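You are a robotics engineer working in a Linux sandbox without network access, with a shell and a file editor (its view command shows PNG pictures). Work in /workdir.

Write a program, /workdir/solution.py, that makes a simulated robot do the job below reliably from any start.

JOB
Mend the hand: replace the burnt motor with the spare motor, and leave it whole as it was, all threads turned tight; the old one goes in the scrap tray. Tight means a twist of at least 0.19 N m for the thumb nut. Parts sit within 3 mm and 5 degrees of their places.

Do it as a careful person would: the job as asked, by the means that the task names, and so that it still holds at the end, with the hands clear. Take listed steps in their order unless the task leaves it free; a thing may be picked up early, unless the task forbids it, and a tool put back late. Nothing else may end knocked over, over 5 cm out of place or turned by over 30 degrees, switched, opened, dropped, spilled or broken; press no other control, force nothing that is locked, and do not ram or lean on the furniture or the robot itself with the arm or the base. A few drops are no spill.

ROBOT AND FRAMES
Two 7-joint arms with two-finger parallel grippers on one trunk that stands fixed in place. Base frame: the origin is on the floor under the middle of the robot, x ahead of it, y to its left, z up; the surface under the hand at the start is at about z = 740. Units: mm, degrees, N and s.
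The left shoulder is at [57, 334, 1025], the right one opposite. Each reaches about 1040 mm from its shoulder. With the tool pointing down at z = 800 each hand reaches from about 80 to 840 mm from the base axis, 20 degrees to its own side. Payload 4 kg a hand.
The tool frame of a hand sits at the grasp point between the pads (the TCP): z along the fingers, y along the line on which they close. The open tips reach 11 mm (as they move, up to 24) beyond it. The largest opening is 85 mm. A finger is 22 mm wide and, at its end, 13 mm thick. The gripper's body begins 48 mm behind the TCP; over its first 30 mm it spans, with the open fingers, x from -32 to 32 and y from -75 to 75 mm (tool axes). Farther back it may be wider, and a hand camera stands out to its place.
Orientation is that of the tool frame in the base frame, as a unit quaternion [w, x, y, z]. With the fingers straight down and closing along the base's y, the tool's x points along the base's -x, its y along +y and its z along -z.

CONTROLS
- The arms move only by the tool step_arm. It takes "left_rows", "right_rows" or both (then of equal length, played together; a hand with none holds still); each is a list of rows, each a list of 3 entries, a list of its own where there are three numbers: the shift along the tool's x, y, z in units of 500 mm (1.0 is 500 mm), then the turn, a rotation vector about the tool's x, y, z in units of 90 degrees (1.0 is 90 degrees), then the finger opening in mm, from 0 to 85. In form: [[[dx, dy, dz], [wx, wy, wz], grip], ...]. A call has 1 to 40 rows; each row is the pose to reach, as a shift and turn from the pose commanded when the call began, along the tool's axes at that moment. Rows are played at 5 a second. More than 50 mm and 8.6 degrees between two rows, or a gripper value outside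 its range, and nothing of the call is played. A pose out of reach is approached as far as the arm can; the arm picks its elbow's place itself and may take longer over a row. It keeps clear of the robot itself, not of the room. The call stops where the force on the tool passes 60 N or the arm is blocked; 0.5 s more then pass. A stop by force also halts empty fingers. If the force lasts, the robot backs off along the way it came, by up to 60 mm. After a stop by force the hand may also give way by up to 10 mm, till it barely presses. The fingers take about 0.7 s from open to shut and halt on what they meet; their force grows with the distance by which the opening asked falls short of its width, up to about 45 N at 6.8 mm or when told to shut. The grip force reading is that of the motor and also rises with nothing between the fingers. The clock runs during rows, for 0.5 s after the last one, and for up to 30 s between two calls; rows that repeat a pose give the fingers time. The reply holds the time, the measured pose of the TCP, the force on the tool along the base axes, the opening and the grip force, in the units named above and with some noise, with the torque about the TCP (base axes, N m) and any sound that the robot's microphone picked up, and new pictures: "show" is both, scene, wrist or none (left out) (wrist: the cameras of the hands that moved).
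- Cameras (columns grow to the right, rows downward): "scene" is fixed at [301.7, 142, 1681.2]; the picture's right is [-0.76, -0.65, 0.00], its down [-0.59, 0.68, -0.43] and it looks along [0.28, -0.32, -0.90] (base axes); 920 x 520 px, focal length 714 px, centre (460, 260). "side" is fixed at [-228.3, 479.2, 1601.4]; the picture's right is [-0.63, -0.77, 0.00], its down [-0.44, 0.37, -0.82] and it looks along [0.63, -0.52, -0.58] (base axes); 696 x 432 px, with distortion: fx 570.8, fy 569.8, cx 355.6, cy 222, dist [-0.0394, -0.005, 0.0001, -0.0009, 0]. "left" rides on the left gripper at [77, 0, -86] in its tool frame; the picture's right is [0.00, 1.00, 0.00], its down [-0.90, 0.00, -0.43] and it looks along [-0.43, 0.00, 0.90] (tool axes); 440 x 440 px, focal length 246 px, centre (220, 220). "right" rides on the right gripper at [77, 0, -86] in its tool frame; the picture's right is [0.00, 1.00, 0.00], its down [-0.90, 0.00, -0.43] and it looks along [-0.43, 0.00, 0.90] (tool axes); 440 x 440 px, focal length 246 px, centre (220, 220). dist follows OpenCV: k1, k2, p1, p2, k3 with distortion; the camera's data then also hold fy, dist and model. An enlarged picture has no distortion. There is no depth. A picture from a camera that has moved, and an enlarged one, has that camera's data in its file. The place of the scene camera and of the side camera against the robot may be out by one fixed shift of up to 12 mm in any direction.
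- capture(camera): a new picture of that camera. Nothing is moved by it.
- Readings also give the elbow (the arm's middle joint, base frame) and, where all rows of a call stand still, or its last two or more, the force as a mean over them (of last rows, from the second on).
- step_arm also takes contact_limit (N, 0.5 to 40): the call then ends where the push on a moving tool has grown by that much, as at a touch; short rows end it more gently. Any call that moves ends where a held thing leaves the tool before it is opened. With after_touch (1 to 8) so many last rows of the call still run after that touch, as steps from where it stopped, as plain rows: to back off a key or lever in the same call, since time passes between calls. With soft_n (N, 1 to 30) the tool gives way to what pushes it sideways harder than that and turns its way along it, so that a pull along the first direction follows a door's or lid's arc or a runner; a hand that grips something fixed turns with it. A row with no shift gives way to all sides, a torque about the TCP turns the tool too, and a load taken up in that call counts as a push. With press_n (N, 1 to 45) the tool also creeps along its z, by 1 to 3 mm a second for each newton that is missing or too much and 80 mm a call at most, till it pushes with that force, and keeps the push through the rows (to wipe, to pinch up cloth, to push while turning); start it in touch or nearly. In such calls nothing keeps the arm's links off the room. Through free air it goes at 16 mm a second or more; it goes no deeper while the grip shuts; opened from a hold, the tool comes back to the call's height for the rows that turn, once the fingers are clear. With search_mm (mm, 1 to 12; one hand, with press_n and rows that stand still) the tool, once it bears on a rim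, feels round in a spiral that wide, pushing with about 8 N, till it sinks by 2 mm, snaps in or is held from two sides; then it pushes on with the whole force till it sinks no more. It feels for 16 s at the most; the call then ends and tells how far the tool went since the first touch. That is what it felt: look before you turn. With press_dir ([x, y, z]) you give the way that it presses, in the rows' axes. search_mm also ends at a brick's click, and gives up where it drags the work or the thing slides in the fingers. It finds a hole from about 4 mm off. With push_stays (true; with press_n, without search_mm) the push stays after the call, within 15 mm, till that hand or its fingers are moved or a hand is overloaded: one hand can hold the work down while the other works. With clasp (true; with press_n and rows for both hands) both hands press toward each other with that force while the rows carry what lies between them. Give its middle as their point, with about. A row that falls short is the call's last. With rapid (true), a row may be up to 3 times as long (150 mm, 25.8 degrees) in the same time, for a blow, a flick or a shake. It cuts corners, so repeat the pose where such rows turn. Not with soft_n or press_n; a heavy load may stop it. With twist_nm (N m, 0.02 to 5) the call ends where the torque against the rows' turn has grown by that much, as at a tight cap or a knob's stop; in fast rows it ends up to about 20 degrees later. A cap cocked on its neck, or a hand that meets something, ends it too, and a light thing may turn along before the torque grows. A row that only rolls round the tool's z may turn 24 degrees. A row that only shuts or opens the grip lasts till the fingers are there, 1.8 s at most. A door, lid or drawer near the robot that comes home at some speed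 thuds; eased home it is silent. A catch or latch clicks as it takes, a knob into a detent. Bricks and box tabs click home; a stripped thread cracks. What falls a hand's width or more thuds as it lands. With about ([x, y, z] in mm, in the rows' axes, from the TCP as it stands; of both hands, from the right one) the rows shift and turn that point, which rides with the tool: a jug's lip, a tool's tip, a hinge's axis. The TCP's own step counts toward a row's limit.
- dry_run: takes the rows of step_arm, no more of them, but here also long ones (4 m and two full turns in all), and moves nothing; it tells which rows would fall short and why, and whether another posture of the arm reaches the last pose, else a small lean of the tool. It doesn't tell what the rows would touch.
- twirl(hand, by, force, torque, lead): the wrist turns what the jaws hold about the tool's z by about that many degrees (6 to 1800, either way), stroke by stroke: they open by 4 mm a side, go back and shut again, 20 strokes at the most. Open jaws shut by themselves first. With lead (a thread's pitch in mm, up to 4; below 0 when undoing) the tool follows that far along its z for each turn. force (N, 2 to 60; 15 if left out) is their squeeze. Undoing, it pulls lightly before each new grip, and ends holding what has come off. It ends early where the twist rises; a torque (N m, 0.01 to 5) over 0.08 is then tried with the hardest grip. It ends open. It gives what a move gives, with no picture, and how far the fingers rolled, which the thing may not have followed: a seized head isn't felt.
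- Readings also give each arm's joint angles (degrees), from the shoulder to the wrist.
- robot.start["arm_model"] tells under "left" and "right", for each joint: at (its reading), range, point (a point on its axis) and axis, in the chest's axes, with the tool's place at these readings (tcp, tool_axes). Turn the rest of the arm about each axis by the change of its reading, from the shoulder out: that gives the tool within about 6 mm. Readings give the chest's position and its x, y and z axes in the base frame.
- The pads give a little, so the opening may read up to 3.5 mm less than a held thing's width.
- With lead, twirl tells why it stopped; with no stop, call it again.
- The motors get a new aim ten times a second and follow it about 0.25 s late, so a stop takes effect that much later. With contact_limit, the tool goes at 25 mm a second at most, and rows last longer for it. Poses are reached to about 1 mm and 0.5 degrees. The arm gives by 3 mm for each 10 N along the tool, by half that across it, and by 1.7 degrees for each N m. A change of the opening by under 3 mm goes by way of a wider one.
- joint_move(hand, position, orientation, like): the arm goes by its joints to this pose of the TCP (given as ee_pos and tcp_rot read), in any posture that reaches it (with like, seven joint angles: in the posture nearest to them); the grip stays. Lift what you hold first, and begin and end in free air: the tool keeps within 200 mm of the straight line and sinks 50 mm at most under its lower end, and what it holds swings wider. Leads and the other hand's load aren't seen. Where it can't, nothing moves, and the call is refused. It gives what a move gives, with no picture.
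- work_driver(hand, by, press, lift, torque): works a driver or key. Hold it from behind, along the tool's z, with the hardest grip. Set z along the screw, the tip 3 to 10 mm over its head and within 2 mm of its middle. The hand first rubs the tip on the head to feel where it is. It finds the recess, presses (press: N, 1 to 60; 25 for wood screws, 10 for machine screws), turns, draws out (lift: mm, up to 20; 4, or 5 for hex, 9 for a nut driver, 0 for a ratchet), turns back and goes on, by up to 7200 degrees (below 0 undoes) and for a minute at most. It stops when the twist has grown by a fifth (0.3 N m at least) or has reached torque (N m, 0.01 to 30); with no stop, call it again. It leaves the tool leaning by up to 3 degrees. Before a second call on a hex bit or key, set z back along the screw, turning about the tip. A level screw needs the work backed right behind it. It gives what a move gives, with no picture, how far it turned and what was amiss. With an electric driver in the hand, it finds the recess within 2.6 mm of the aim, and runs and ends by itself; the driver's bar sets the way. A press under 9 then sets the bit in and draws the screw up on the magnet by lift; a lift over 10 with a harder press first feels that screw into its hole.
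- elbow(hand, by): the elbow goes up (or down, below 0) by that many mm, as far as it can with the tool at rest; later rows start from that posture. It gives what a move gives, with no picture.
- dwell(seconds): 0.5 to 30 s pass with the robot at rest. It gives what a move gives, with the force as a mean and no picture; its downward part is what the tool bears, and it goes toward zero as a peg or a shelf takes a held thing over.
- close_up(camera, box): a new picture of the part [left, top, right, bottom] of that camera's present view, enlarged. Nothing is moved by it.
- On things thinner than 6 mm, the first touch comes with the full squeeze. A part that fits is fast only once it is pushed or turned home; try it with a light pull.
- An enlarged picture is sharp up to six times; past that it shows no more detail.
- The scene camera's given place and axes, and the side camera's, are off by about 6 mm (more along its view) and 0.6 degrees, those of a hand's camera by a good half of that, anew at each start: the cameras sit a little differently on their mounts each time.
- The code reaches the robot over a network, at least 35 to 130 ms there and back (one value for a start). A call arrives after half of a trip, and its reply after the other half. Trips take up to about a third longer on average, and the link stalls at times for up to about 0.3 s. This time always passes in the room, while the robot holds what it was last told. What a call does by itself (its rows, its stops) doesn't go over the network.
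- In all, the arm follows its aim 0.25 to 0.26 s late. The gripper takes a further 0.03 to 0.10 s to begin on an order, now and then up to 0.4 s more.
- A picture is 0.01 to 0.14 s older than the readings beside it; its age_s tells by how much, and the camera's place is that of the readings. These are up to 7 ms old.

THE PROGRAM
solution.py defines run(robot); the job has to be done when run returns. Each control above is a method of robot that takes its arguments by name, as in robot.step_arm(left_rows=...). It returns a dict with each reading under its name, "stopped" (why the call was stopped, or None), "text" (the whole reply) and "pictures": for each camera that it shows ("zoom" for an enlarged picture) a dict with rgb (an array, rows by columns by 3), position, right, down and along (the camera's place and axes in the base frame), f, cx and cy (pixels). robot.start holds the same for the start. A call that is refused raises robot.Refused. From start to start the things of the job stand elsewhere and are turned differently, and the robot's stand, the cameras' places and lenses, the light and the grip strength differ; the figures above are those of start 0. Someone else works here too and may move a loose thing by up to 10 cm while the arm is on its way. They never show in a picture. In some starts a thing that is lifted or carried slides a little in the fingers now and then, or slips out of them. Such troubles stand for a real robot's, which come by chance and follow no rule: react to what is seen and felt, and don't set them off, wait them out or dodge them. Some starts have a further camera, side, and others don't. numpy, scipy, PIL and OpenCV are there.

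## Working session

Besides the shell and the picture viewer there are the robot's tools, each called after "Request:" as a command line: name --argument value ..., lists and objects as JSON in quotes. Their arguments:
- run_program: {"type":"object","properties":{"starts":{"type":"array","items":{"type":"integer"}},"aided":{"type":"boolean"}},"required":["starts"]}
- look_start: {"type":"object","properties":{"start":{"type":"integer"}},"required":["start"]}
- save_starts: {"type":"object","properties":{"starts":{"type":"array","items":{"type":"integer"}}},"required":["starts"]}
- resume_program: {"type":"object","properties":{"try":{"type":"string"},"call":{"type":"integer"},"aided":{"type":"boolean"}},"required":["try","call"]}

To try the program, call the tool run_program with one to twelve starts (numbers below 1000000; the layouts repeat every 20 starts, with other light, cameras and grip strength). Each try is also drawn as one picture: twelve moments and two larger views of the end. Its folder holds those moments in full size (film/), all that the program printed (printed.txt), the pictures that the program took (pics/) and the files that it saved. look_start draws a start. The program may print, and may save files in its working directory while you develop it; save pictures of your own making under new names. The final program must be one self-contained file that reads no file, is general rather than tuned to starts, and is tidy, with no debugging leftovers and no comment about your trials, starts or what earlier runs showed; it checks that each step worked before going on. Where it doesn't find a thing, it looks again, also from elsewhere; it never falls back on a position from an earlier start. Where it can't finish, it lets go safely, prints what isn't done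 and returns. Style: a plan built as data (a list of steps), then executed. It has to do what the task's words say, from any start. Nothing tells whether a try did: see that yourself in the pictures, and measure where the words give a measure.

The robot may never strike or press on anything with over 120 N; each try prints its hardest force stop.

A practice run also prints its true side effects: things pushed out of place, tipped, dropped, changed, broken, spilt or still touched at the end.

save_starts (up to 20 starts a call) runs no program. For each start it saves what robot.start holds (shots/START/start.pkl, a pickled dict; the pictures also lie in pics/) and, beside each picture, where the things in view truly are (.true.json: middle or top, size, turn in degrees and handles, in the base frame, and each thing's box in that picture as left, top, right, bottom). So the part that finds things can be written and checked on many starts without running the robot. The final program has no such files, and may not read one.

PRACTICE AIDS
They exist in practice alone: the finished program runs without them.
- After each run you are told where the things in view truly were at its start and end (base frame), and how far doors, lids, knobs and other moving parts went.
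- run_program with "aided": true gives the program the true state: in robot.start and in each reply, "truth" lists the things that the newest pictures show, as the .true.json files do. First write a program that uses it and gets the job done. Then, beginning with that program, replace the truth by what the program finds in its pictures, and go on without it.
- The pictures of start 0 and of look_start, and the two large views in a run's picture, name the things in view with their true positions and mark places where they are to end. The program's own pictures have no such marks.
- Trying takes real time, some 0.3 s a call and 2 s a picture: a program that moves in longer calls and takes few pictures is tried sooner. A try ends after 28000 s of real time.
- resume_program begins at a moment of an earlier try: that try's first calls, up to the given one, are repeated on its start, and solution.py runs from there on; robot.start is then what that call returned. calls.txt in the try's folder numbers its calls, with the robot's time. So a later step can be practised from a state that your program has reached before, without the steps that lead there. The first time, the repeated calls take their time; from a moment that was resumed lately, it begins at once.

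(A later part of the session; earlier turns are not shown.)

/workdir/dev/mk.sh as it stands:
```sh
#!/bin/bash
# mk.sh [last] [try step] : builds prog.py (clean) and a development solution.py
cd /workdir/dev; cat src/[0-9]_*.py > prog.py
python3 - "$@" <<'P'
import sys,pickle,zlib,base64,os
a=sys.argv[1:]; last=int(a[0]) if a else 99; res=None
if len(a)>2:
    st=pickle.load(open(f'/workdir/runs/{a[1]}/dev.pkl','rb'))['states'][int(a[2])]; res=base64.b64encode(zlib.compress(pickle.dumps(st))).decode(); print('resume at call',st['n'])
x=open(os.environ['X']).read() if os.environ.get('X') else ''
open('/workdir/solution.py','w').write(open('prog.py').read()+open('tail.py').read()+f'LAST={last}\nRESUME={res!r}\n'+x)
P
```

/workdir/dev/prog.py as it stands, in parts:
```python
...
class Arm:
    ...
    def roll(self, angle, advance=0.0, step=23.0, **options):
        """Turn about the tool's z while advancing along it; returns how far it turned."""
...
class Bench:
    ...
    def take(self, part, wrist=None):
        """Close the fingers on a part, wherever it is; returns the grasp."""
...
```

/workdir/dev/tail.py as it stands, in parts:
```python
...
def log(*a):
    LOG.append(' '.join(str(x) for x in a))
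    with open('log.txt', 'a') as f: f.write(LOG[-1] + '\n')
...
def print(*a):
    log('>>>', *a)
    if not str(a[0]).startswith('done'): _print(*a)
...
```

```bash
cd /workdir; ls runs; ls runs/010_start14; cat runs/010_start14/log.txt | cut -c1-260 | sed -n '/===== 11/,$p' | head -120
```

```text
002_start0
003_start0
004_start0
005_start0
006_start0
007_start0
008_start0
009_start1
009_start10
009_start12
009_start14
009_start17
009_start18
009_start2
009_start5
010_start0
010_start14
010_start17
010_start5
calls.txt
dev.pkl
film
film.png
log.txt
pics
printed.txt
solution.py
===== 11 put on the first nut after call 229
230 426.1 screw_on/fetch/take/travel 6 [619.0, 230.2, 881.0] y-56.7 l0.1 q -100.5 F [0.1, 0.1, -1.4] T 0.02 w 38.8 0.2 
231 427.3 screw_on/fetch/take/travel 3 [618.4, 230.7, 822.4] y-56.7 l0.3 q -97.6 F [0.1, 0.3, -0.6] T -0.03 w 38.8 0.1 
232 screw_on/fetch/take/see/close_up close_up
   match brass guess ([619.7, 230.8, 739.5], -86.7, 0.0) -> ([619.2, 231.5, 739.6], -86.7, 0.0) 0.89
233 431.1 screw_on/fetch/take/creep 15 [619.2, 231.7, 767.1] y-56.8 l0.3 q -95.2 F [0.3, -0.7, -0.3] T 0.05 w 38.8 0.0 
234 432.0 screw_on/fetch/take/jaws 1 [619.2, 231.7, 767.0] y-56.8 l0.3 q -95.2 F [-0.1, -0.4, -0.5] T -0.02 w 22.9 38.9 
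235 435.4 screw_on/fetch/lift/move 14 [619.5, 231.1, 822.1] y-56.8 l0.3 q -97.7 F [0.3, 0.1, -1.0] T 0.0 w 22.9 38.4 
236 437.4 screw_on/insert/set_down/travel 2 [620.2, 232.8, 882.2] y-56.8 l0.3 q -100.1 F [0.3, 0.3, 0.0] T 0.01 w 22.9 38.6 
237 438.9 screw_on/insert/set_down/travel 5 [491.2, 106.3, 883.7] y-19.8 l0.3 q -142.8 F [-0.5, 0.4, -0.5] T 0.01 w 22.9 38.8 
238 439.9 screw_on/insert/set_down/travel 2 [491.3, 105.3, 880.5] y-20.0 l0.3 q -142.5 F [0.1, 0.3, -1.0] T 0.01 w 22.9 38.8 
239 screw_on/insert/set_down/see_hold/close_up close_up
   match brass guess ([491.4, 105.1, 853.1], -50.0, 0.3) -> ([491.4, 105.0, 853.2], -50.0, 0.6) 0.93
   hold [-0.1, -0.0, 27.4] -> [-0.1, -0.2, 27.3] turn [0.2, -0.2, -0.0]
240 443.5 screw_on/insert/set_down/creep 14 [490.0, 105.8, 864.1] y-20.0 l0.3 q -142.0 F [-0.2, 0.4, 0.1] T 0.02 w 22.9 39.2 stopped in row 13 : TOUCH; the commanded pose now lies on the row's line, as far along as the tool got
241 448.5 screw_on 21 [490.0, 105.8, 863.6] y172.3 l0.3 q -0.5 F [0.1, 3.0, 4.1] T -0.03 w 22.4 38.5 
242 452.4 screw_on 16 [489.8, 105.7, 863.1] y43.7 l0.3 q 104.7 F [-2.0, 2.8, 1.7] T -0.01 w 22.4 39.1 
243 453.9 screw_on/holds_fast/move 4 [489.7, 105.8, 863.1] y43.7 l0.2 q 104.6 F [-1.0, 1.9, -0.1] T -0.03 w 22.4 39.2 stopped in row 4 : TOUCH; the commanded pose now lies on the row's line, as far along as the tool got
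>>> done: put on the first nut
===== 12 tighten the first nut after call 243
244 455.2 tighten/regrip_nut/move 1 [489.4, 104.3, 863.0] y43.7 l0.2 q 104.4 F [-0.2, -0.3, -0.1] T 0.03 w 28.2 0.1 
245 459.7 tighten/regrip_nut/roll 12 [490.5, 104.6, 862.5] y-48.8 l0.3 q -110.8 F [-0.3, 0.6, -0.9] T 0.02 w 28.2 0.0 
246 460.6 tighten/jaws 1 [490.8, 105.2, 862.4] y-48.7 l0.3 q -110.8 F [3.0, 1.6, -0.4] T -0.02 w 23.2 18.8 
247 464.4 tighten/roll 11 [490.4, 106.6, 861.3] y62.2 l0.2 q 49.2 F [-4.3, 2.6, 1.3] T -0.05 w 23.2 18.1 
248 466.2 tighten/regrip_nut/move 1 [490.6, 106.6, 861.4] y61.8 l0.5 q 49.5 F [-0.1, -0.9, 0.0] T 0.01 w 28.4 0.0 
249 469.8 tighten/regrip_nut/roll 10 [490.4, 104.1, 861.5] y-84.9 l0.3 q -79.2 F [-0.4, 0.0, -0.1] T 0.0 w 28.4 0.0 
250 470.7 tighten/jaws 1 [490.2, 104.5, 861.4] y-84.9 l0.3 q -79.2 F [-0.3, 0.1, 0.1] T 0.01 w 22.9 17.4 
251 474.1 tighten/roll 10 [490.5, 106.7, 860.7] y57.4 l0.3 q 54.4 F [-1.0, 3.4, 0.0] T 0.03 w 22.3 15.9 
252 475.1 tighten/regrip_nut/move 1 [490.2, 105.3, 861.9] y57.9 l0.3 q 53.9 F [-0.6, -0.7, 0.3] T 0.0 w 28.9 0.0 
253 478.6 tighten/regrip_nut/roll 10 [489.5, 105.1, 860.8] y-85.2 l0.4 q -78.1 F [0.3, 0.5, -0.3] T 0.0 w 28.9 0.1 
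254 479.6 tighten/jaws 1 [490.2, 104.8, 861.1] y-85.2 l0.5 q -78.1 F [1.0, -2.0, 1.1] T 0.03 w 22.4 15.3 
255 483.0 tighten/roll 10 [490.7, 106.9, 860.5] y58.4 l0.3 q 54.1 F [-1.7, 2.6, -0.9] T 0.02 w 22.4 15.4 
256 484.0 tighten/regrip_nut/move 1 [490.2, 105.6, 860.8] y58.2 l0.3 q 54.1 F [0.6, 0.6, -0.2] T -0.03 w 28.7 0.0 
257 487.4 tighten/regrip_nut/roll 10 [490.4, 104.5, 860.7] y-84.2 l0.4 q -79.4 F [0.9, 0.7, 0.1] T 0.01 w 28.7 0.2 
258 488.4 tighten/jaws 1 [490.1, 104.9, 861.0] y-84.6 l0.2 q -79.1 F [0.6, -0.2, -0.1] T -0.02 w 22.2 15.4 
259 491.9 tighten/roll 10 [490.6, 106.7, 860.5] y58.2 l0.3 q 52.3 F [-3.1, 3.8, 0.4] T 0.02 w 22.2 15.3 
260 493.2 tighten/regrip_nut/move 1 [490.7, 106.7, 860.6] y58.2 l0.5 q 52.4 F [0.9, -0.4, 0.0] T 0.02 w 28.6 0.0 
261 496.8 tighten/regrip_nut/roll 10 [490.3, 104.5, 859.5] y-85.8 l0.1 q -80.2 F [-0.9, 0.0, -1.3] T -0.02 w 28.6 0.0 
262 497.7 tighten/jaws 1 [490.3, 104.8, 859.5] y-86.3 l0.2 q -79.8 F [0.4, -0.2, -0.2] T 0.0 w 22.2 15.3 
263 501.1 tighten/roll 10 [490.6, 106.7, 859.1] y55.9 l0.1 q 53.2 F [-4.7, 3.9, 0.3] T 0.01 w 22.2 14.5 
264 502.9 tighten/regrip_nut/move 1 [490.9, 106.6, 859.3] y55.7 l0.2 q 53.5 F [0.0, -1.2, 0.7] T 0.01 w 28.5 0.0 
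265 506.5 tighten/regrip_nut/roll 10 [490.0, 104.7, 859.4] y-87.6 l0.3 q -79.0 F [0.3, -0.2, 0.6] T 0.0 w 28.5 0.0 
266 507.5 tighten/jaws 1 [489.9, 104.8, 859.4] y-87.6 l0.3 q -79.1 F [0.6, -0.3, 0.4] T 0.0 w 22.4 14.9 
267 510.9 tighten/roll 10 [490.5, 106.9, 858.6] y55.2 l0.3 q 54.6 F [-3.0, 4.5, -1.1] T -0.03 w 22.4 15.6 
268 512.7 tighten/regrip_nut/move 1 [490.6, 106.9, 858.7] y54.8 l0.4 q 55.0 F [0.4, 0.3, -0.9] T -0.02 w 28.8 0.1 
269 516.3 tighten/regrip_nut/roll 10 [490.5, 105.2, 859.0] y-86.3 l0.3 q -79.1 F [-0.6, 0.0, -0.1] T -0.03 w 28.8 0.1 
270 517.2 tighten/jaws 1 [490.1, 105.2, 859.2] y-86.3 l0.3 q -79.1 F [0.6, 0.0, -0.2] T -0.02 w 22.1 14.8 
271 520.6 tighten/roll 10 [490.5, 106.5, 858.3] y56.1 l0.1 q 53.1 F [-4.1, 1.6, 0.1] T 0.03 w 22.1 14.5 
272 522.0 tighten/regrip_nut/move 1 [490.7, 106.5, 858.4] y56.2 l0.1 q 53.1 F [-0.3, 1.0, 0.0] T 0.02 w 28.8 0.0 
273 525.6 tighten/regrip_nut/roll 10 [490.3, 104.5, 858.2] y-87.4 l0.4 q -78.8 F [0.4, 0.2, 0.1] T -0.03 w 28.8 0.0 
274 526.5 tighten/jaws 1 [490.2, 104.8, 858.0] y-87.4 l0.3 q -78.7 F [-0.1, -0.2, -0.5] T -0.02 w 22.5 15.3 
275 529.9 tighten/roll 10 [490.6, 106.7, 857.3] y55.7 l0.1 q 53.6 F [-1.4, 1.5, 0.2] T -0.05 w 22.5 14.6 
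276 530.8 tighten/regrip_nut/move 1 [490.3, 104.9, 857.9] y55.7 l0.5 q 53.9 F [0.1, -0.1, -0.9] T 0.01 w 28.8 0.1 
277 534.2 tighten/regrip_nut/roll 10 [489.7, 104.9, 857.9] y-87.2 l0.3 q -78.9 F [0.6, 0.4, -0.4] T 0.02 w 28.8 0.0 
278 535.2 tighten/jaws 1 [490.0, 104.7, 858.1] y-87.2 l0.3 q -78.9 F [-0.3, 0.0, 0.8] T 0.04 w 22.6 15.1 
279 537.4 tighten/roll 10 [490.5, 105.8, 857.2] y156.3 l0.1 q -17.8 F [1.3, -1.5, 0.8] T -0.15 w 22.6 15.6 stopped in row 7 : the torque grew by the amount asked; the commanded pose is now the measured one
280 538.7 tighten/regrip_nut/move 1 [488.6, 106.0, 857.7] y156.5 l0.4 q -18.1 F [-1.0, -0.5, -0.5] T -0.01 w 29.0 0.0 
281 539.5 tighten/regrip_nut/roll 1 [488.2, 106.1, 857.6] y170.9 l0.5 q -26.4 F [-0.6, -0.6, -0.2] T -0.01 w 29.0 0.0 
282 540.4 tighten/jaws 1 [488.3, 105.9, 858.2] y171.2 l0.5 q -26.5 F [-0.6, -0.6, 1.8] T 0.0 w 23.2 38.3 
283 548.4 tighten/roll 38 [488.7, 106.5, 858.1] y147.4 l0.4 q -6.7 F [-1.4, 1.4, 1.5] T -0.07 w 22.5 38.9 stopped in row 25 : the torque grew by the amount asked; the commanded pose is now the measured one
284 549.4 tighten/release/jaws 1 [488.7, 106.5, 858.1] y147.4 l0.4 q -6.7 F [-0.2, 0.1, 0.7] T -0.02 w 28.4 0.2 
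285 551.0 tighten/release/move 5 [488.3, 105.7, 879.4] y147.5 l0.2 q -6.2 F [-0.2, -0.2, -1.4] T 0.0 w 28.4 0.0 
>>> done: tighten the first nut
===== 13 put on the second nut after call 285
286 552.5 screw_on/fetch/take/travel 1 [489.0, 106.7, 881.6] y147.5 l0.3 q -6.0 F [0.4, 0.0, 0.0] T -0.02 w 28.4 0.0 
287 554.3 screw_on/fetch/take/travel 6 [381.9, -67.9, 880.8] y178.3 l0.3 q -54.7 F [0.4, -0.1, -0.6] T -0.01 w 38.3 0.0 
288 555.5 screw_on/fetch/take/travel 3 [380.9, -69.3, 820.8] y178.1 l0.2 q -55.6 F [0.0, -0.4, -0.4] T 0.02 w 38.3 0.1 
289 screw_on/fetch/take/see/close_up close_up
   match brass guess ([379.8, -69.0, 739.5], 177.8, 0.0) -> ([380.2, -69.2, 739.7], 177.8, 0.0) 0.91
290 559.2 screw_on/fetch/take/creep 15 [380.3, -69.8, 766.4] y178.1 l0.2 q -56.3 F [1.1, -0.6, 1.0] T -0.04 w 38.3 0.1 
291 560.4 screw_on/fetch/take/jaws 1 [380.3, -69.8, 766.5] y177.6 l0.1 q -55.9 F [0.4, -0.3, 0.3] T 0.0 w 23.3 38.7 
292 563.8 screw_on/fetch/lift/move 14 [380.4, -68.9, 821.0] y177.7 l0.1 q -55.0 F [-0.2, 0.1, -0.3] T -0.02 w 23.3 38.4 
293 565.5 screw_on/insert/set_down/travel 2 [379.9, -68.7, 880.2] y177.7 l0.2 q -54.1 F [0.0, -0.2, -0.6] T 0.0 w 23.3 39.2 
294 569.1 screw_on/insert/set_down/travel 15 [490.6, 8.5, 880.6] y-70.0 l0.1 q -135.2 F [0.2, -0.2, -0.8] T 0.02 w 23.3 38.2 
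295 570.0 screw_on/insert/set_down/travel 2 [490.1, 8.0, 877.9] y-69.6 l0.1 q -135.5 F [0.3, 0.8, -0.1] T -0.02 w 23.3 38.5 
296 screw_on/insert/set_down/see_hold/close_up close_up
   match brass guess ([490.1, 7.8, 851.1], -69.6, 0.1) -> ([490.3, 7.2, 851.9], -69.6, 0.2) 0.96
   hold [-0.2, -0.0, 26.8] -> [-0.8, 0.0, 26.0] turn [0.0, 0.2, -0.0]
297 573.5 screw_on/insert/set_down/creep 14 [489.7, 8.8, 863.4] y-69.6 l0.2 q -135.2 F [0.3, 0.2, -0.3] T 0.01 w 23.3 39.3 stopped in row 12 : TOUCH; the commanded pose now lies on the row's line, as far along as the tool got
298 578.6 screw_on 21 [490.3, 7.2, 862.9] y122.3 l0.1 q 7.2 F [-1.5, 4.0, 4.6] T 0.03 w 23.3 38.6 
299 582.4 screw_on 15 [489.1, 7.9, 862.5] y2.2 l0.4 q 110.4 F [-2.2, 3.4, 3.7] T 0.03 w 23.3 38.7 
300 583.9 screw_on/holds_fast/move 4 [489.1, 7.9, 862.5] y2.3 l0.4 q 110.4 F [-1.0, 2.4, -0.1] T -0.02 w 23.3 39.3 stopped in row 4 : TOUCH; the commanded pose now lies on the row's line, as far along as the tool got
>>> done: put on the second nut
===== 14 tighten the second nut after call 300
301 585.2 tighten/regrip_nut/move 1 [489.5, 6.5, 862.8] y2.3 l0.3 q 110.8 F [-0.6, 1.3, 0.5] T 0.0 w 29.5 0.2 
302 589.7 tighten/regrip_nut/roll 12 [490.8, 5.8, 863.0] y-83.7 l0.4 q -92.6 F [0.0, -0.2, -0.8] T 0.01 w 29.5 0.0 
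303 590.7 tighten/jaws 1 [490.5, 6.0, 862.8] y-83.8 l0.4 q -92.6 F [-2.1, 0.2, 0.1] T 0.02 w 22.9 15.3 
304 594.4 tighten/roll 11 [490.7, 8.5, 861.5] y45.5 l0.3 q 61.6 F [-3.0, 4.5, -0.1] T -0.02 w 22.5 13.1 
305 596.2 tighten/regrip_nut/move 1 [490.9, 8.4, 861.8] y45.3 l0.1 q 61.8 F [0.5, -0.2, 0.5] T 0.0 w 28.9 0.1 
306 599.8 tighten/regrip_nut/roll 10 [490.1, 6.6, 861.8] y-89.6 l0.3 q -89.0 F [-0.3, -0.2, -0.7] T 0.0 w 28.9 0.0 
307 600.8 tighten/jaws 1 [489.8, 6.5, 862.0] y-89.7 l0.3 q -89.0 F [-0.2, 0.0, 1.3] T -0.04 w 23.1 15.4 
308 604.4 tighten/roll 10 [491.2, 8.7, 861.0] y43.1 l0.2 q 64.9 F [-2.5, 3.9, 0.3] T 0.02 w 22.5 13.3 
309 606.6 tighten/regrip_nut/move 1 [491.2, 8.7, 861.0] y42.8 l0.1 q 65.4 F [0.0, -0.4, 0.0] T -0.01 w 28.8 0.1 
310 610.3 tighten/regrip_nut/roll 10 [490.5, 5.7, 861.5] y-88.2 l0.3 q -90.4 F [-0.3, -1.1, 0.0] T -0.01 w 28.8 0.2 
311 611.2 tighten/jaws 1 [489.9, 7.0, 861.0] y-88.2 l0.3 q -90.3 F [-0.7, -0.8, 0.5] T 0.01 w 23.2 18.0 
312 615.0 tighten/roll 10 [489.2, 7.2, 860.3] y42.9 l0.3 q 65.3 F [-6.2, 3.0, -0.1] T 0.01 w 22.1 14.9 
313 616.8 tighten/regrip_nut/move 1 [489.4, 7.2, 860.5] y42.6 l0.3 q 65.6 F [0.0, -0.2, 0.4] T 0.03 w 28.8 0.0 
314 621.0 tighten/regrip_nut/roll 10 [489.8, 6.6, 859.8] y-87.9 l0.2 q -91.1 F [0.4, 0.0, -1.1] T -0.01 w 28.8 0.1 
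315 621.9 tighten/jaws 1 [490.1, 6.4, 860.5] y-88.1 l0.1 q -91.0 F [-0.1, -0.2, -0.5] T 0.0 w 23.2 18.4 
316 625.6 tighten/roll 10 [490.3, 8.2, 860.0] y42.6 l0.2 q 64.5 F [-3.3, 3.9, -0.2] T -0.01 w 23.0 16.9 
317 627.0 tighten/regrip_nut/move 1 [490.6, 8.1, 860.2] y42.7 l0.3 q 64.5 F [-0.6, 0.5, 0.5] T 0.0 w 29.2 0.1 
318 630.8 tighten/regrip_nut/roll 10 [489.6, 6.1, 860.4] y-89.6 l0.3 q -91.1 F [-0.5, -0.5, 0.6] T 0.02 w 29.2 0.0 
319 631.7 tighten/jaws 1 [490.1, 6.3, 860.2] y-89.6 l0.3 q -91.0 F [-0.3, -0.3, -0.3] T -0.01 w 23.2 18.4 
320 635.5 tighten/roll 10 [491.3, 9.2, 859.4] y41.3 l0.3 q 64.4 F [-2.8, 6.8, -0.5] T 0.0 w 23.2 18.7 
321 637.6 tighten/regrip_nut/move 1 [491.3, 9.2, 859.5] y40.9 l0.2 q 65.1 F [-0.1, -0.9, 0.2] T 0.0 w 28.4 0.0 
322 641.3 tighten/regrip_nut/roll 10 [490.5, 6.0, 859.1] y-90.2 l0.3 q -89.7 F [-0.1, 0.7, -0.8] T -0.01 w 28.4 0.1 
323 642.3 tighten/jaws 1 [490.3, 6.4, 859.5] y-90.3 l0.3 q -89.6 F [-2.3, -1.0, 1.0] T 0.0 w 22.3 15.0 
324 645.9 tighten/roll 10 [490.8, 8.9, 858.7] y42.2 l0.1 q 65.6 F [-1.6, 4.5, -0.8] T 0.0 w 22.3 14.4 
325 647.3 tighten/regrip_nut/move 1 [490.9, 8.9, 858.8] y42.1 l0.1 q 65.7 F [-0.2, 0.7, 0.3] T 0.0 w 28.8 0.1 
326 650.9 tighten/regrip_nut/roll 10 [490.2, 6.4, 859.6] y-89.2 l0.4 q -89.8 F [0.0, 0.3, 0.0] T -0.03 w 28.8 0.0 
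327 651.9 tighten/jaws 1 [489.9, 6.4, 859.2] y-89.2 l0.4 q -89.8 F [-0.2, -0.4, -0.1] T 0.03 w 23.0 17.0 
328 655.5 tighten/roll 10 [490.2, 8.0, 858.3] y42.6 l0.1 q 64.4 F [-5.3, 3.2, 0.6] T 0.04 w 22.5 15.3 
329 657.1 tighten/regrip_nut/move 1 [490.3, 8.0, 858.3] y42.8 l0.1 q 64.3 F [-0.4, -0.3, 0.0] T 0.01 w 28.6 0.1 
330 660.8 tighten/regrip_nut/roll 10 [490.0, 5.4, 859.0] y-89.7 l0.1 q -91.2 F [0.1, -0.3, -0.3] T 0.0 w 28.6 0.0 
331 661.7 tighten/jaws 1 [490.2, 5.7, 858.7] y-89.8 l0.2 q -91.1 F [0.5, -0.2, -0.1] T 0.03 w 23.4 17.9 
332 665.4 tighten/roll 10 [490.4, 8.3, 857.7] y40.9 l0.2 q 65.2 F [-3.0, 2.8, -0.4] T -0.01 w 22.1 15.4 
333 666.8 tighten/regrip_nut/move 1 [490.7, 8.3, 857.8] y41.0 l0.3 q 65.2 F [0.0, -0.5, 0.3] T 0.0 w 28.8 0.1 
334 670.5 tighten/regrip_nut/roll 10 [490.5, 6.1, 858.3] y-90.6 l0.2 q -88.1 F [0.1, -1.1, -0.3] T 0.01 w 28.8 0.0 
335 671.5 tighten/jaws 1 [489.9, 6.2, 857.8] y-90.6 l0.3 q -88.0 F [-2.3, -0.8, 1.4] T 0.01 w 23.0 17.4 
336 673.8 tighten/roll 10 [491.5, 6.9, 857.3] y147.1 l0.2 q -14.5 F [1.1, -1.0, -0.1] T -0.15 w 22.3 16.0 stopped in row 7 : the torque grew by the amount asked; the commanded pose is now the measured one
```

View /workdir/start0/pics/000_scene.png

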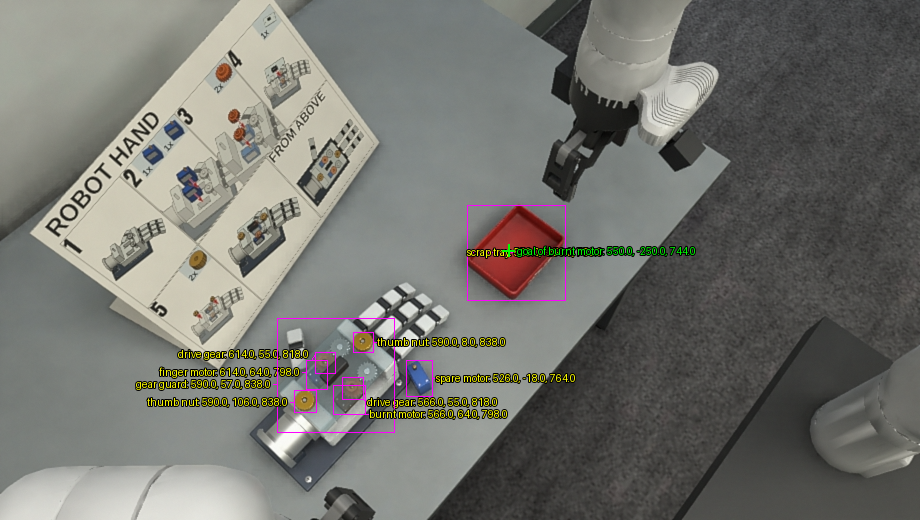

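```bash
cd /workdir; grep -l twirl runs/*/calls.txt; grep -h -A14 -i twirl runs/00[2-8]*/printed.txt | cut -c1-300 | head -60; sed -n 275,286p runs/010_start14/calls.txt | cut -c1-200
```

```text
runs/003_start0/calls.txt
twirl t 72.2 pos [590.1, 106.2, 858.8] q [-0.003, 0.707, 0.708, -0.002] F [-0.14, -0.12, -0.19] T [-0.01, -0.02, -0.02] w 34.6 0.0 stop None ['fingers rolled: -360.0', 'strokes: 3']
time_s: 72.2
left_ee_pos: [590.1, 106.2, 858.8]
left_tcp_rot: [-0.003, 0.707, 0.708, -0.002]
left_contact_force: [0.3, -0.9, 0.1]
left_mean force: [-0.14, -0.12, -0.19]
left_torque: [-0.01, -0.02, -0.02]
left_width: 34.6
left_grasp_force: 0.0
left_joint angles: [29.8, 46.0, 13.7, 73.2, -11.2, 62.6, -105.0]
left_elbow: [327.5, 183.8, 1315.6]
right_ee_pos: [479.0, -256.8, 1048.9]
right_tcp_rot: [0.0, 0.001, 1.0, 0.0]
right_contact_force: [0.7, -0.1, 0.2]
right_mean force: [0.01, 0.06, 0.13]
--
twirl t 141.7 pos [590.6, 106.6, 861.6] q [0.001, 0.176, 0.984, -0.005] F [0.17, 0.96, 0.03] T [0.04, 0.01, -0.03] w 34.0 0.1 stop None ['fingers rolled: -790.0', 'strokes: 5']
[('thumb nut', [590.0, 106.0, 841.0], -20.0, 0), ('thumb nut', [590.0, 8.0, 838.0], -90.0, 0)]
275 529.9 s step_arm
276 530.8 s step_arm
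277 534.2 s step_arm
278 535.2 s step_arm
279 537.4 s step_arm
280 538.7 s step_arm
281 539.5 s step_arm
282 540.4 s step_arm
283 548.4 s step_arm
284 549.4 s step_arm
285 551.0 s step_arm
286 552.5 s step_arm
```

```bash
cd /workdir; cat > solution.py <<'P'
import numpy as np
def show(tag,r):
    w,x,y,z=r['left_tcp_rot']; yaw=np.degrees(2*np.arctan2(y,x))
    ex=[l for l in r['text'].split('\n') if not l.startswith(('time_s','left_','right_','chest'))]
    print(tag,r['time_s'],r['left_ee_pos'],'yaw %.1f'%yaw,'F',r['left_contact_force'],'T',r['left_torque'],r['left_width'],r['left_grasp_force'],' | '.join(ex)[:200])
def run(robot):
    show('start',robot.start)
    for k in range(22):
        r=robot.step_arm(left_rows=[[[0,0,0],[0,0,2/90],0]]+[[[0,0,0],[0,0,2/90],0]]*4); show('t%d'%(2*k+2),r)
    r=robot.dwell(seconds=2); show('dwell',r)
    r=robot.dwell(seconds=2); show('dwell',r)
P
```

```text
(no output)
```

Request:
resume_program --try "010_start14" --call 282

```text
start 14: the program ran to its end; ended at 582 s after 24 calls; force stops 0; side effects: none; picture: runs/011_start14/film.png
truly, at the start (base frame, mm): finger motor middle [514.0, 64.0, 798.0], turned -90.0 degrees; spare motor middle [361.0, 238.0, 764.0], turned -44.0 degrees; drive gear middle [466.0, 55.0, 818.0], turned -90.0 degrees; drive gear middle [514.0, 55.0, 818.0], turned -90.0 degrees; gear guard middle [490.0, 57.0, 838.0], turned -90.0 degrees; thumb nut middle [490.0, 106.0, 838.0], turned -90.0 degrees; thumb nut middle [490.0, 8.0, 838.0], turned -90.0 degrees; burnt motor middle [466.0, 64.0, 798.0], turned -90.0 degrees; scrap tray top [373.0, 58.0, 744.0], turned -180.0 degrees; scrap tray middle [373.0, 58.0, 753.0], turned -180.0 degrees; leaflet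 middle [788.0, -78.0, 873.0], turned -70.0 degrees
truly, at the end (base frame, mm): finger motor middle [514.0, 64.0, 798.0], turned -90.0 degrees; spare motor middle [466.0, 64.0, 798.0], turned -90.0 degrees; drive gear middle [466.0, 55.0, 818.0], turned -89.0 degrees; drive gear middle [514.0, 55.0, 818.0], turned -90.0 degrees; gear guard middle [491.0, 56.0, 838.0], turned -90.0 degrees; thumb nut middle [620.0, 231.0, 747.0], turned -16.0 degrees; thumb nut middle [380.0, -68.0, 747.0], turned -60.0 degrees; burnt motor middle [374.0, 61.0, 768.0], turned -100.0 degrees; scrap tray top [373.0, 58.0, 744.0], turned -180.0 degrees; scrap tray middle [373.0, 58.0, 753.0], turned -180.0 degrees; leaflet middle [788.0, -78.0, 873.0], turned -70.0 degrees
.0] yaw 235.0 F [1.8, 2.7, 0.3] T [0.08, -0.05, 0.15] 5.6 38.3 left joints allow a turn about the tool's z of: [130.0, -320.0]
t18 556.9 [488.3, 103.6, 864.8] yaw 233.1 F [2.0, -0.1, 0.3] T [0.03, -0.02, 0.18] 5.6 38.4 left joints allow a turn about the tool's z of: [130.0, -330.0]
t20 558.5 [488.3, 103.6, 864.8] yaw 230.9 F [2.7, 1.2, 2.7] T [0.06, -0.01, 0.11] 5.6 39.0 left joints allow a turn about the tool's z of: [130.0, -330.0]
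t22 560.0 [488.1, 103.7, 864.8] yaw 229.0 F [2.7, 1.0, 1.0] T [0.08, -0.13, 0.13] 5.6 38.8 left joints allow a turn about the tool's z of: [130.0, -330.0]
t24 561.6 [488.1, 103.7, 864.8] yaw 227.0 F [2.8, 0.9, 1.5] T [0.11, -0.02, 0.16] 5.6 39.2 left joints allow a turn about the tool's z of: [120.0, -330.0]
t26 563.2 [487.9, 103.8, 864.8] yaw 225.3 F [2.1, 1.0, 1.9] T [-0.08, -0.12, 0.12] 4.9 39.1 left joints allow a turn about the tool's z of: [120.0, -330.0]
t28 564.8 [487.9, 103.8, 864.8] yaw 223.2 F [2.1, 1.7, 2.9] T [0.02, -0.22, 0.13] 4.9 38.7 left joints allow a turn about the tool's z of: [120.0, -340.0]
t30 566.3 [487.7, 103.8, 864.6] yaw 221.5 F [3.2, -0.2, -0.1] T [-0.13, -0.04, 0.17] 5.6 38.8 left joints allow a turn about the tool's z of: [120.0, -340.0]
t32 567.9 [487.6, 103.9, 864.6] yaw 219.2 F [3.4, -0.2, 0.6] T [0.04, 0.02, 0.18] 5.6 38.7 left joints allow a turn about the tool's z of: [120.0, -340.0]
t34 569.4 [487.7, 103.9, 864.6] yaw 217.0 F [-0.3, 2.0, 1.6] T [-0.12, -0.04, 0.05] 5.6 38.5 left joints allow a turn about the tool's z of: [110.0, -340.0]
t36 571.0 [487.6, 103.9, 864.6] yaw 215.3 F [-0.4, 0.7, -0.4] T [-0.16, 0.0, 0.14] 5.6 39.2 left joints allow a turn about the tool's z of: [110.0, -340.0]
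t38 572.5 [487.5, 104.0, 864.6] yaw 213.1 F [-1.1, 0.5, 1.1] T [-0.18, 0.01, 0.17] 5.6 38.8 left joints allow a turn about the tool's z of: [110.0, -350.0]
t40 574.1 [487.4, 103.9, 864.6] yaw 211.4 F [-2.2, 2.0, -0.2] T [0.0, -0.01, 0.14] 5.6 38.7 left joints allow a turn about the tool's z of: [110.0, -350.0]
t42 575.7 [487.2, 104.1, 864.6] yaw 209.2 F [-1.6, -0.6, 1.0] T [-0.06, -0.07, 0.14] 5.6 39.4 left joints allow a turn about the tool's z of: [110.0, -350.0]
t44 577.3 [487.3, 104.2, 864.9] yaw 207.4 F [-1.9, 1.3, -0.4] T [-0.01, 0.02, 0.25] 5.6 38.7 left joints allow a turn about the tool's z of: [100.0, -350.0]
dwell 579.8 [487.3, 104.3, 864.9] yaw 207.1 F [-1.7, 3.0, 0.1] T [0.11, 0.07, 0.12] 5.6 38.8 
dwell 582.4 [487.3, 104.4, 864.9] yaw 206.9 F [-1.9, 3.2, 0.7] T [0.21, 0.13, 0.05] 5.6 38.8
```

View /workdir/runs/011_start14/film.png

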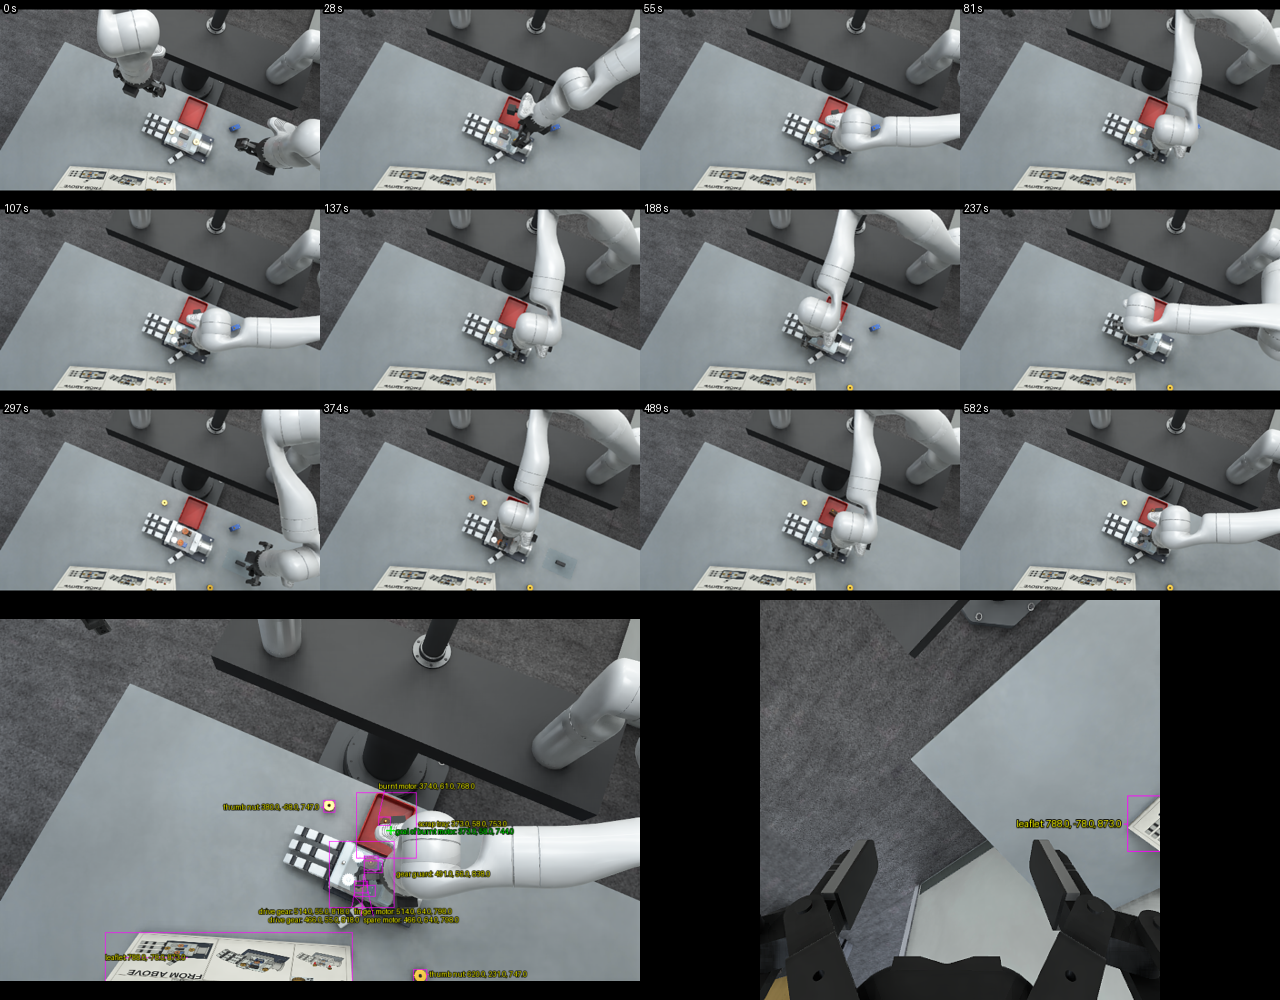

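```bash
cd /workdir; head -5 runs/011_start14/printed.txt | cut -c1-250; diff <(cut -d' ' -f1-4 runs/010_start14/calls.txt | head -282) <(cut -d' ' -f1-4 runs/011_start14/calls.txt | head -282) | head -30; ls runs/011_start14/pics | head; ls runs/011_start14/pics | wc -l
```

```text
start 542.9 [489.0, 103.1, 865.0] yaw 250.9 F [4.0, -0.8, -0.2] T [-0.1, -0.11, -0.04] 5.6 38.5 left joints allow a turn about the tool's z of: [150.0, -310.0]
t2 544.4 [489.0, 103.2, 865.0] yaw 249.1 F [3.1, -2.0, 0.7] T [0.0, -0.01, 0.16] 5.6 38.4 left joints allow a turn about the tool's z of: [150.0, -310.0]
t4 546.0 [488.9, 103.4, 865.0] yaw 247.4 F [2.9, -1.4, 0.7] T [-0.03, -0.06, 0.22] 5.6 38.6 left joints allow a turn about the tool's z of: [140.0, -310.0]
t6 547.6 [488.8, 103.4, 865.0] yaw 245.3 F [4.9, -1.6, 0.8] T [-0.14, -0.16, 0.19] 5.6 38.7 left joints allow a turn about the tool's z of: [140.0, -310.0]
t8 549.1 [488.8, 103.4, 864.9] yaw 243.1 F [4.1, -0.8, -0.5] T [-0.11, -0.09, 0.17] 5.6 38.4 left joints allow a turn about the tool's z of: [140.0, -320.0]
6c6
< 6 12.3 s step_arm
---
> 6 12.2 s step_arm
9c9
< 9 15.1 s close_up
---
> 9 15.0 s close_up
11c11
< 11 17.2 s step_arm
---
> 11 17.1 s step_arm
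13c13
< 13 17.5 s close_up
---
> 13 17.4 s close_up
16c16
< 16 19.4 s close_up
---
> 16 19.3 s close_up
18,22c18,22
< 18 22.5 s close_up
< 19 22.8 s close_up
< 20 25.8 s step_arm
< 21 25.9 s close_up
< 22 26.1 s close_up
---
> 18 22.4 s close_up
> 19 22.7 s close_up
> 20 25.7 s step_arm
0ls: cannot access 'runs/011_start14/pics': No such file or directory
ls: cannot access 'runs/011_start14/pics': No such file or directory
```

```bash
cd /workdir/dev; cat > /tmp/x.py <<'P'
def extra(bench):
    arm = bench.arm; nut = bench.parts['first nut']
    bench.take(nut, 0)
    log(list(ROBOT.last.keys()))
    def tq():
        return np.mean([arm.torque[2]] + [bench.robot.r.dwell(seconds=0.5)['left_torque'][2] for _ in range(2)])
    a = 0
    for d in [-1.5] * 4 + [-6] * 3 + [-20] * 3 + [20, 10] + [5] * 26:
        a += d; arm.roll(d, step=abs(d) / 2)
        print('a', a, 'T %.2f' % tq(), arm.width)
P
X=/tmp/x.py ./mk.sh 3
```

```text
(no output)
```

Request:
run_program --starts '[14]'

```text
start 14: the program ran to its end; ended at 160 s after 152 calls; force stops 0; side effects: hr nut1 is still touched; picture: runs/012_start14/film.png
truly, at the start (base frame, mm): finger motor middle [514.0, 64.0, 798.0], turned -90.0 degrees; spare motor middle [361.0, 238.0, 764.0], turned -44.0 degrees; drive gear middle [466.0, 55.0, 818.0], turned -90.0 degrees; drive gear middle [514.0, 55.0, 818.0], turned -90.0 degrees; gear guard middle [490.0, 57.0, 838.0], turned -90.0 degrees; thumb nut middle [490.0, 106.0, 838.0], turned -90.0 degrees; thumb nut middle [490.0, 8.0, 838.0], turned -90.0 degrees; burnt motor middle [466.0, 64.0, 798.0], turned -90.0 degrees; scrap tray top [373.0, 58.0, 744.0], turned -180.0 degrees; scrap tray middle [373.0, 58.0, 753.0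], turned -180.0 degrees; leaflet middle [788.0, -78.0, 873.0], turned -70.0 degrees
truly, at the end (base frame, mm): finger motor middle [514.0, 64.0, 798.0], turned -90.0 degrees; spare motor middle [361.0, 238.0, 764.0], turned -44.0 degrees; drive gear middle [466.0, 55.0, 818.0], turned -90.0 degrees; drive gear middle [514.0, 55.0, 818.0], turned -90.0 degrees; gear guard middle [490.0, 57.0, 838.0], turned -90.0 degrees; thumb nut middle [490.0, 106.0, 838.0], turned -115.0 degrees; thumb nut middle [490.0, 8.0, 838.0], turned -90.0 degrees; burnt motor middle [466.0, 64.0, 798.0], turned -90.0 degrees; scrap tray top [373.0, 58.0, 744.0], turned -180.0 degrees; scrap tray middle [373.0, 58.0, 753.0], turned -180.0 degrees; leaflet middle [788.0, -78.0, 873.0], turned -70.0 degrees
a -1.5 T 0.00 22.7
a -3.0 T -0.00 22.3
a -4.5 T -0.02 22.3
a -6.0 T -0.04 22.3
a -12.0 T -0.03 22.3
a -18.0 T 0.02 22.3
a -24.0 T -0.03 22.3
a -44.0 T 0.01 22.3
a -64.0 T -0.02 22.3
a -84.0 T -0.01 22.3
a -64.0 T 0.01 22.3
a -54.0 T 0.02 22.3
a -49.0 T -0.00 22.3
a -44.0 T -0.01 22.3
a -39.0 T 0.00 22.3
a -34.0 T 0.01 22.3
a -29.0 T 0.02 22.3
a -24.0 T 0.02 22.3
a -19.0 T 0.04 22.3
a -14.0 T 0.05 22.3
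a -9.0 T 0.05 22.3
a -4.0 T 0.06 22.3
a 1.0 T 0.09 22.3
a 6.0 T 0.13 22.3
a 11.0 T 0.20 22.3
a 16.0 T 0.24 22.3
a 21.0 T 0.32 22.7
a 26.0 T 0.33 22.7
a 31.0 T 0.01 23.5
a 36.0 T 0.08 23.5
a 41.0 T 0.07 23.5
a 46.0 T 0.00 23.1
a 51.0 T 0.04 22.5
a 56.0 T 0.22 22.5
a 61.0 T 0.34 22.9
a 66.0 T 0.26 23.3
a 71.0 T 0.17 23.3
a 76.0 T 0.10 23.3
```

```bash
cd /workdir; grep -n "time_s" runs/012_start14/log.txt | cut -c1-900; for s in 0 5; do echo ==== $s; grep -n ">>> trouble" runs/010_start$s/log.txt | cut -c1-200;  sed -n '/===== 11/,$p' runs/010_start$s/log.txt | cut -c1-230 | head -36 | tail -26; done
```

```text
62:['stopped', 'text', 'time_s', 'left_ee_pos', 'left_tcp_rot', 'left_contact_force', 'left_mean force', 'left_torque', 'left_width', 'left_grasp_force', 'left_joint angles', 'left_elbow', 'right_ee_pos', 'right_tcp_rot', 'right_contact_force', 'right_mean force', 'right_torque', 'right_width', 'right_grasp_force', 'right_joint angles', 'right_elbow', "left joints allow a turn about the tool's z of", 'chest position', 'chest axes', 'pictures']
==== 0
334:>>> trouble (put on the first nut): the thread hasn't taken the first nut
344:>>> trouble (put on the first nut): the first nut is caught on something
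354:>>> trouble (put on the first nut): the first nut is caught on something
364:>>> trouble (put on the first nut): the first nut is caught on something
374:>>> trouble (put on the first nut): the first nut is caught on something
250 502.1 screw_on/insert/set_down/travel 8 [590.2, 105.9, 882.1] y-49.8 l0.1 q -123.6 F [0.0, 0.5, -0.8] T 0.02 w 23.2 44.8 
251 503.1 screw_on/insert/set_down/travel 2 [590.8, 104.9, 879.1] y-49.9 l0.2 q -123.6 F [0.5, 0.2, -0.2] T 0.02 w 23.2 44.3 
252 screw_on/insert/set_down/see_hold/close_up close_up
   match brass guess ([590.4, 105.3, 851.6], -169.9, 0.2) -> ([590.0, 106.1, 852.1], -169.9, 1.1) 0.95
   hold [0.5, 0.0, 27.5] -> [1.4, 0.3, 27.0] turn [0.8, 0.6, -0.0]
253 506.1 screw_on/insert/set_down/creep 14 [591.1, 104.8, 870.6] y-49.9 l1.0 q -123.2 F [-0.2, 0.2, 0.7] T -0.01 w 23.2 44.8 stopped in row 10 : TOUCH; the commanded pose now lies on the row's line, as far along as the tool got
254 508.9 screw_on/insert 2 [590.4, 105.1, 863.9] y-49.9 l0.6 q -123.0 F [-0.3, -0.2, 0.4] T 0.0 w 23.2 44.9 the left tool went since the first touch: [-0.4, 0.3, -6.4] | stopped in row 2 : it sank and bears again, or is held from
255 514.0 screw_on 21 [589.5, 107.0, 863.2] y141.9 l0.8 q 23.8 F [-0.4, 0.7, 3.8] T 0.01 w 23.0 44.5 
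256 517.4 screw_on 13 [590.8, 106.1, 862.8] y38.3 l0.7 q 110.8 F [-2.2, 1.0, 4.5] T -0.02 w 23.0 44.8 
257 519.1 screw_on/holds_fast/move 4 [590.8, 106.2, 862.9] y38.5 l0.8 q 110.6 F [-0.5, 0.2, -2.1] T -0.01 w 23.0 44.4 
>>> trouble (put on the first nut): the thread hasn't taken the first nut
258 520.3 withdraw/move 6 [590.9, 106.2, 863.0] y38.6 l0.7 q 110.5 F [-0.5, -0.3, -1.8] T -0.01 w 22.2 44.5 stopped in row 3 : TOUCH; the commanded pose now lies on the row's line, as far along as the tool got
259 521.4 withdraw/release/jaws 1 [591.0, 106.2, 863.2] y38.1 l0.7 q 110.9 F [0.1, 0.8, 0.0] T -0.01 w 29.4 0.1 
260 523.0 withdraw/release/move 5 [591.3, 106.1, 884.8] y38.1 l0.7 q 111.2 F [0.3, 0.2, 0.4] T 0.0 w 29.4 0.0 
261 524.6 screw_on/fetch/take/travel 2 [590.5, 106.7, 885.0] y38.4 l0.4 q 111.6 F [0.5, 0.3, 0.4] T -0.01 w 28.7 0.0 
262 screw_on/fetch/take/see/close_up close_up
   match brass guess ([589.6, 105.9, 836.0], -81.3, 0.2) -> ([589.8, 105.8, 836.0], -81.3, 0.2) 0.93
263 526.9 screw_on/fetch/take/creep 7 [590.0, 106.3, 863.1] y38.4 l0.4 q 111.2 F [0.0, 0.5, -0.4] T -0.02 w 28.7 0.0 
264 528.2 screw_on/fetch/take/jaws 1 [590.5, 106.0, 863.4] y38.3 l0.4 q 111.2 F [0.0, 0.1, 0.4] T -0.06 w 22.3 44.9 
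265 529.5 screw_on/fetch/lift/move 5 [590.5, 106.0, 863.4] y38.3 l0.3 q 111.1 F [1.1, -0.1, 0.0] T -0.02 w 22.3 44.5 stopped in row 4 : TOUCH; the commanded pose now lies on the row's line, as far along as the tool got
>>> trouble (put on the first nut): the first nut is caught on something
266 530.9 withdraw/move 6 [590.5, 106.0, 863.4] y38.3 l0.3 q 111.1 F [0.4, 0.3, 0.6] T 0.01 w 22.3 44.8 stopped in row 3 : TOUCH; the commanded pose now lies on the row's line, as far along as the tool got
267 532.3 withdraw/release/jaws 1 [590.2, 105.9, 863.0] y38.3 l0.4 q 111.1 F [-0.4, -0.1, 0.8] T -0.01 w 28.4 0.1 
268 533.9 withdraw/release/move 5 [589.4, 106.0, 884.7] y38.3 l0.4 q 111.3 F [-0.2, 1.0, 0.5] T -0.03 w 28.4 0.0 
269 535.1 screw_on/fetch/take/travel 2 [589.4, 106.1, 884.2] y38.3 l0.4 q 111.3 F [-0.2, 0.1, -0.5] T -0.02 w 28.4 0.0 
270 screw_on/fetch/take/see/close_up close_up
==== 5
384:>>> trouble (put on the second nut): the thread hasn't taken the second nut
394:>>> trouble (put on the second nut): the second nut is caught on something
404:>>> trouble (put on the second nut): the second nut is caught on something
414:>>> trouble (put on the second nut): the second nut is caught on something
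424:>>> trouble (put on the second nut): the second nut is caught on something
241 495.1 screw_on/insert/set_down/travel 11 [688.8, 205.6, 881.0] y-10.3 l0.4 q -151.1 F [0.4, 0.9, -0.5] T -0.02 w 23.2 54.1 
242 496.1 screw_on/insert/set_down/travel 2 [688.5, 205.2, 877.8] y-10.4 l0.4 q -151.0 F [0.1, -0.7, -0.1] T 0.01 w 23.2 53.9 
243 screw_on/insert/set_down/see_hold/close_up close_up
   match brass guess ([689.6, 205.1, 850.9], -130.4, 0.4) -> ([689.5, 205.1, 851.1], -130.4, 0.4) 0.97
   hold [-1.0, 0.0, 26.9] -> [-0.9, 0.0, 26.7] turn [0.4, -0.0, -0.0]
244 500.1 screw_on/insert/set_down/creep 14 [689.0, 205.9, 863.7] y-10.4 l0.5 q -151.0 F [0.1, -0.1, 0.0] T 0.0 w 23.2 53.5 stopped in row 14 : TOUCH; the commanded pose now lies on the row's line, as far along as the tool got
245 505.1 screw_on 21 [690.9, 206.1, 863.2] y-178.2 l0.7 q 9.5 F [-0.6, 0.8, 2.9] T 0.02 w 23.2 53.6 
246 509.3 screw_on 17 [689.5, 205.0, 862.8] y45.6 l0.4 q 132.4 F [-1.0, 0.6, 3.2] T 0.01 w 22.9 53.8 
247 511.3 screw_on/holds_fast/move 4 [689.5, 205.0, 862.8] y45.7 l0.4 q 132.2 F [-1.2, 1.2, -1.8] T -0.02 w 22.9 53.9 stopped in row 4 : TOUCH; the commanded pose now lies on the row's line, as far along as the tool got
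>>> done: put on the first nut
===== 12 tighten the first nut after call 247
248 512.6 tighten/regrip_nut/move 1 [690.0, 205.7, 862.9] y45.7 l0.4 q 132.2 F [-0.5, -0.7, -0.8] T 0.04 w 28.7 0.1 
249 518.2 tighten/regrip_nut/roll 13 [691.2, 205.9, 863.0] y-19.2 l0.2 q -143.9 F [-0.3, 0.3, 0.5] T -0.04 w 28.7 0.1 
250 519.2 tighten/jaws 1 [691.0, 205.8, 862.8] y-19.3 l0.3 q -143.9 F [-0.4, -1.0, 0.0] T 0.06 w 23.3 20.5 
251 524.1 tighten/roll 13 [689.5, 205.0, 861.7] y58.5 l0.3 q 87.3 F [-2.4, -1.7, -0.1] T 0.02 w 22.3 16.6 
252 525.3 tighten/regrip_nut/move 1 [690.5, 205.8, 862.0] y59.0 l0.3 q 87.1 F [-0.2, -0.1, 0.5] T 0.0 w 28.6 0.1 
253 529.6 tighten/regrip_nut/roll 11 [690.0, 205.3, 862.0] y-50.8 l0.3 q -117.7 F [-0.2, -0.5, -0.2] T -0.02 w 28.6 0.0 
254 530.7 tighten/jaws 1 [690.4, 205.9, 861.8] y-50.9 l0.3 q -117.6 F [0.4, 0.5, -0.5] T -0.03 w 22.4 16.4 
255 535.1 tighten/roll 12 [690.0, 205.7, 860.8] y53.3 l0.1 q 94.7 F [-0.5, -0.9, -0.7] T 0.0 w 22.4 15.5 
256 536.3 tighten/regrip_nut/move 1 [690.0, 205.7, 860.9] y53.4 l0.1 q 94.7 F [-0.1, 0.9, -0.1] T 0.0 w 29.0 0.0 
257 540.9 tighten/regrip_nut/roll 12 [690.5, 205.9, 862.3] y-48.7 l0.1 q -118.6 F [0.3, -1.2, 0.0] T -0.01 w 29.0 0.1 
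258 541.9 tighten/jaws 1 [690.1, 205.8, 862.0] y-48.8 l0.3 q -118.5 F [-1.0, -0.1, -0.3] T -0.01 w 22.8 17.6 
259 546.4 tighten/roll 12 [690.3, 206.0, 861.1] y54.5 l0.4 q 90.9 F [-3.3, 0.9, 2.1] T 0.0 w 22.5 16.3 
260 547.9 tighten/regrip_nut/move 1 [690.3, 206.0, 861.0] y54.1 l0.4 q 91.2 F [-0.1, 0.1, 0.5] T -0.02 w 28.8 0.0 
261 552.4 tighten/regrip_nut/roll 12 [690.8, 205.8, 860.0] y-50.9 l0.3 q -117.5 F [0.2, 1.1, 0.6] T 0.02 w 28.8 0.2 
262 553.4 tighten/jaws 1 [690.4, 205.8, 859.8] y-51.2 l0.4 q -117.4 F [-2.5, -0.9, 0.4] T 0.03 w 22.5 16.3 
```

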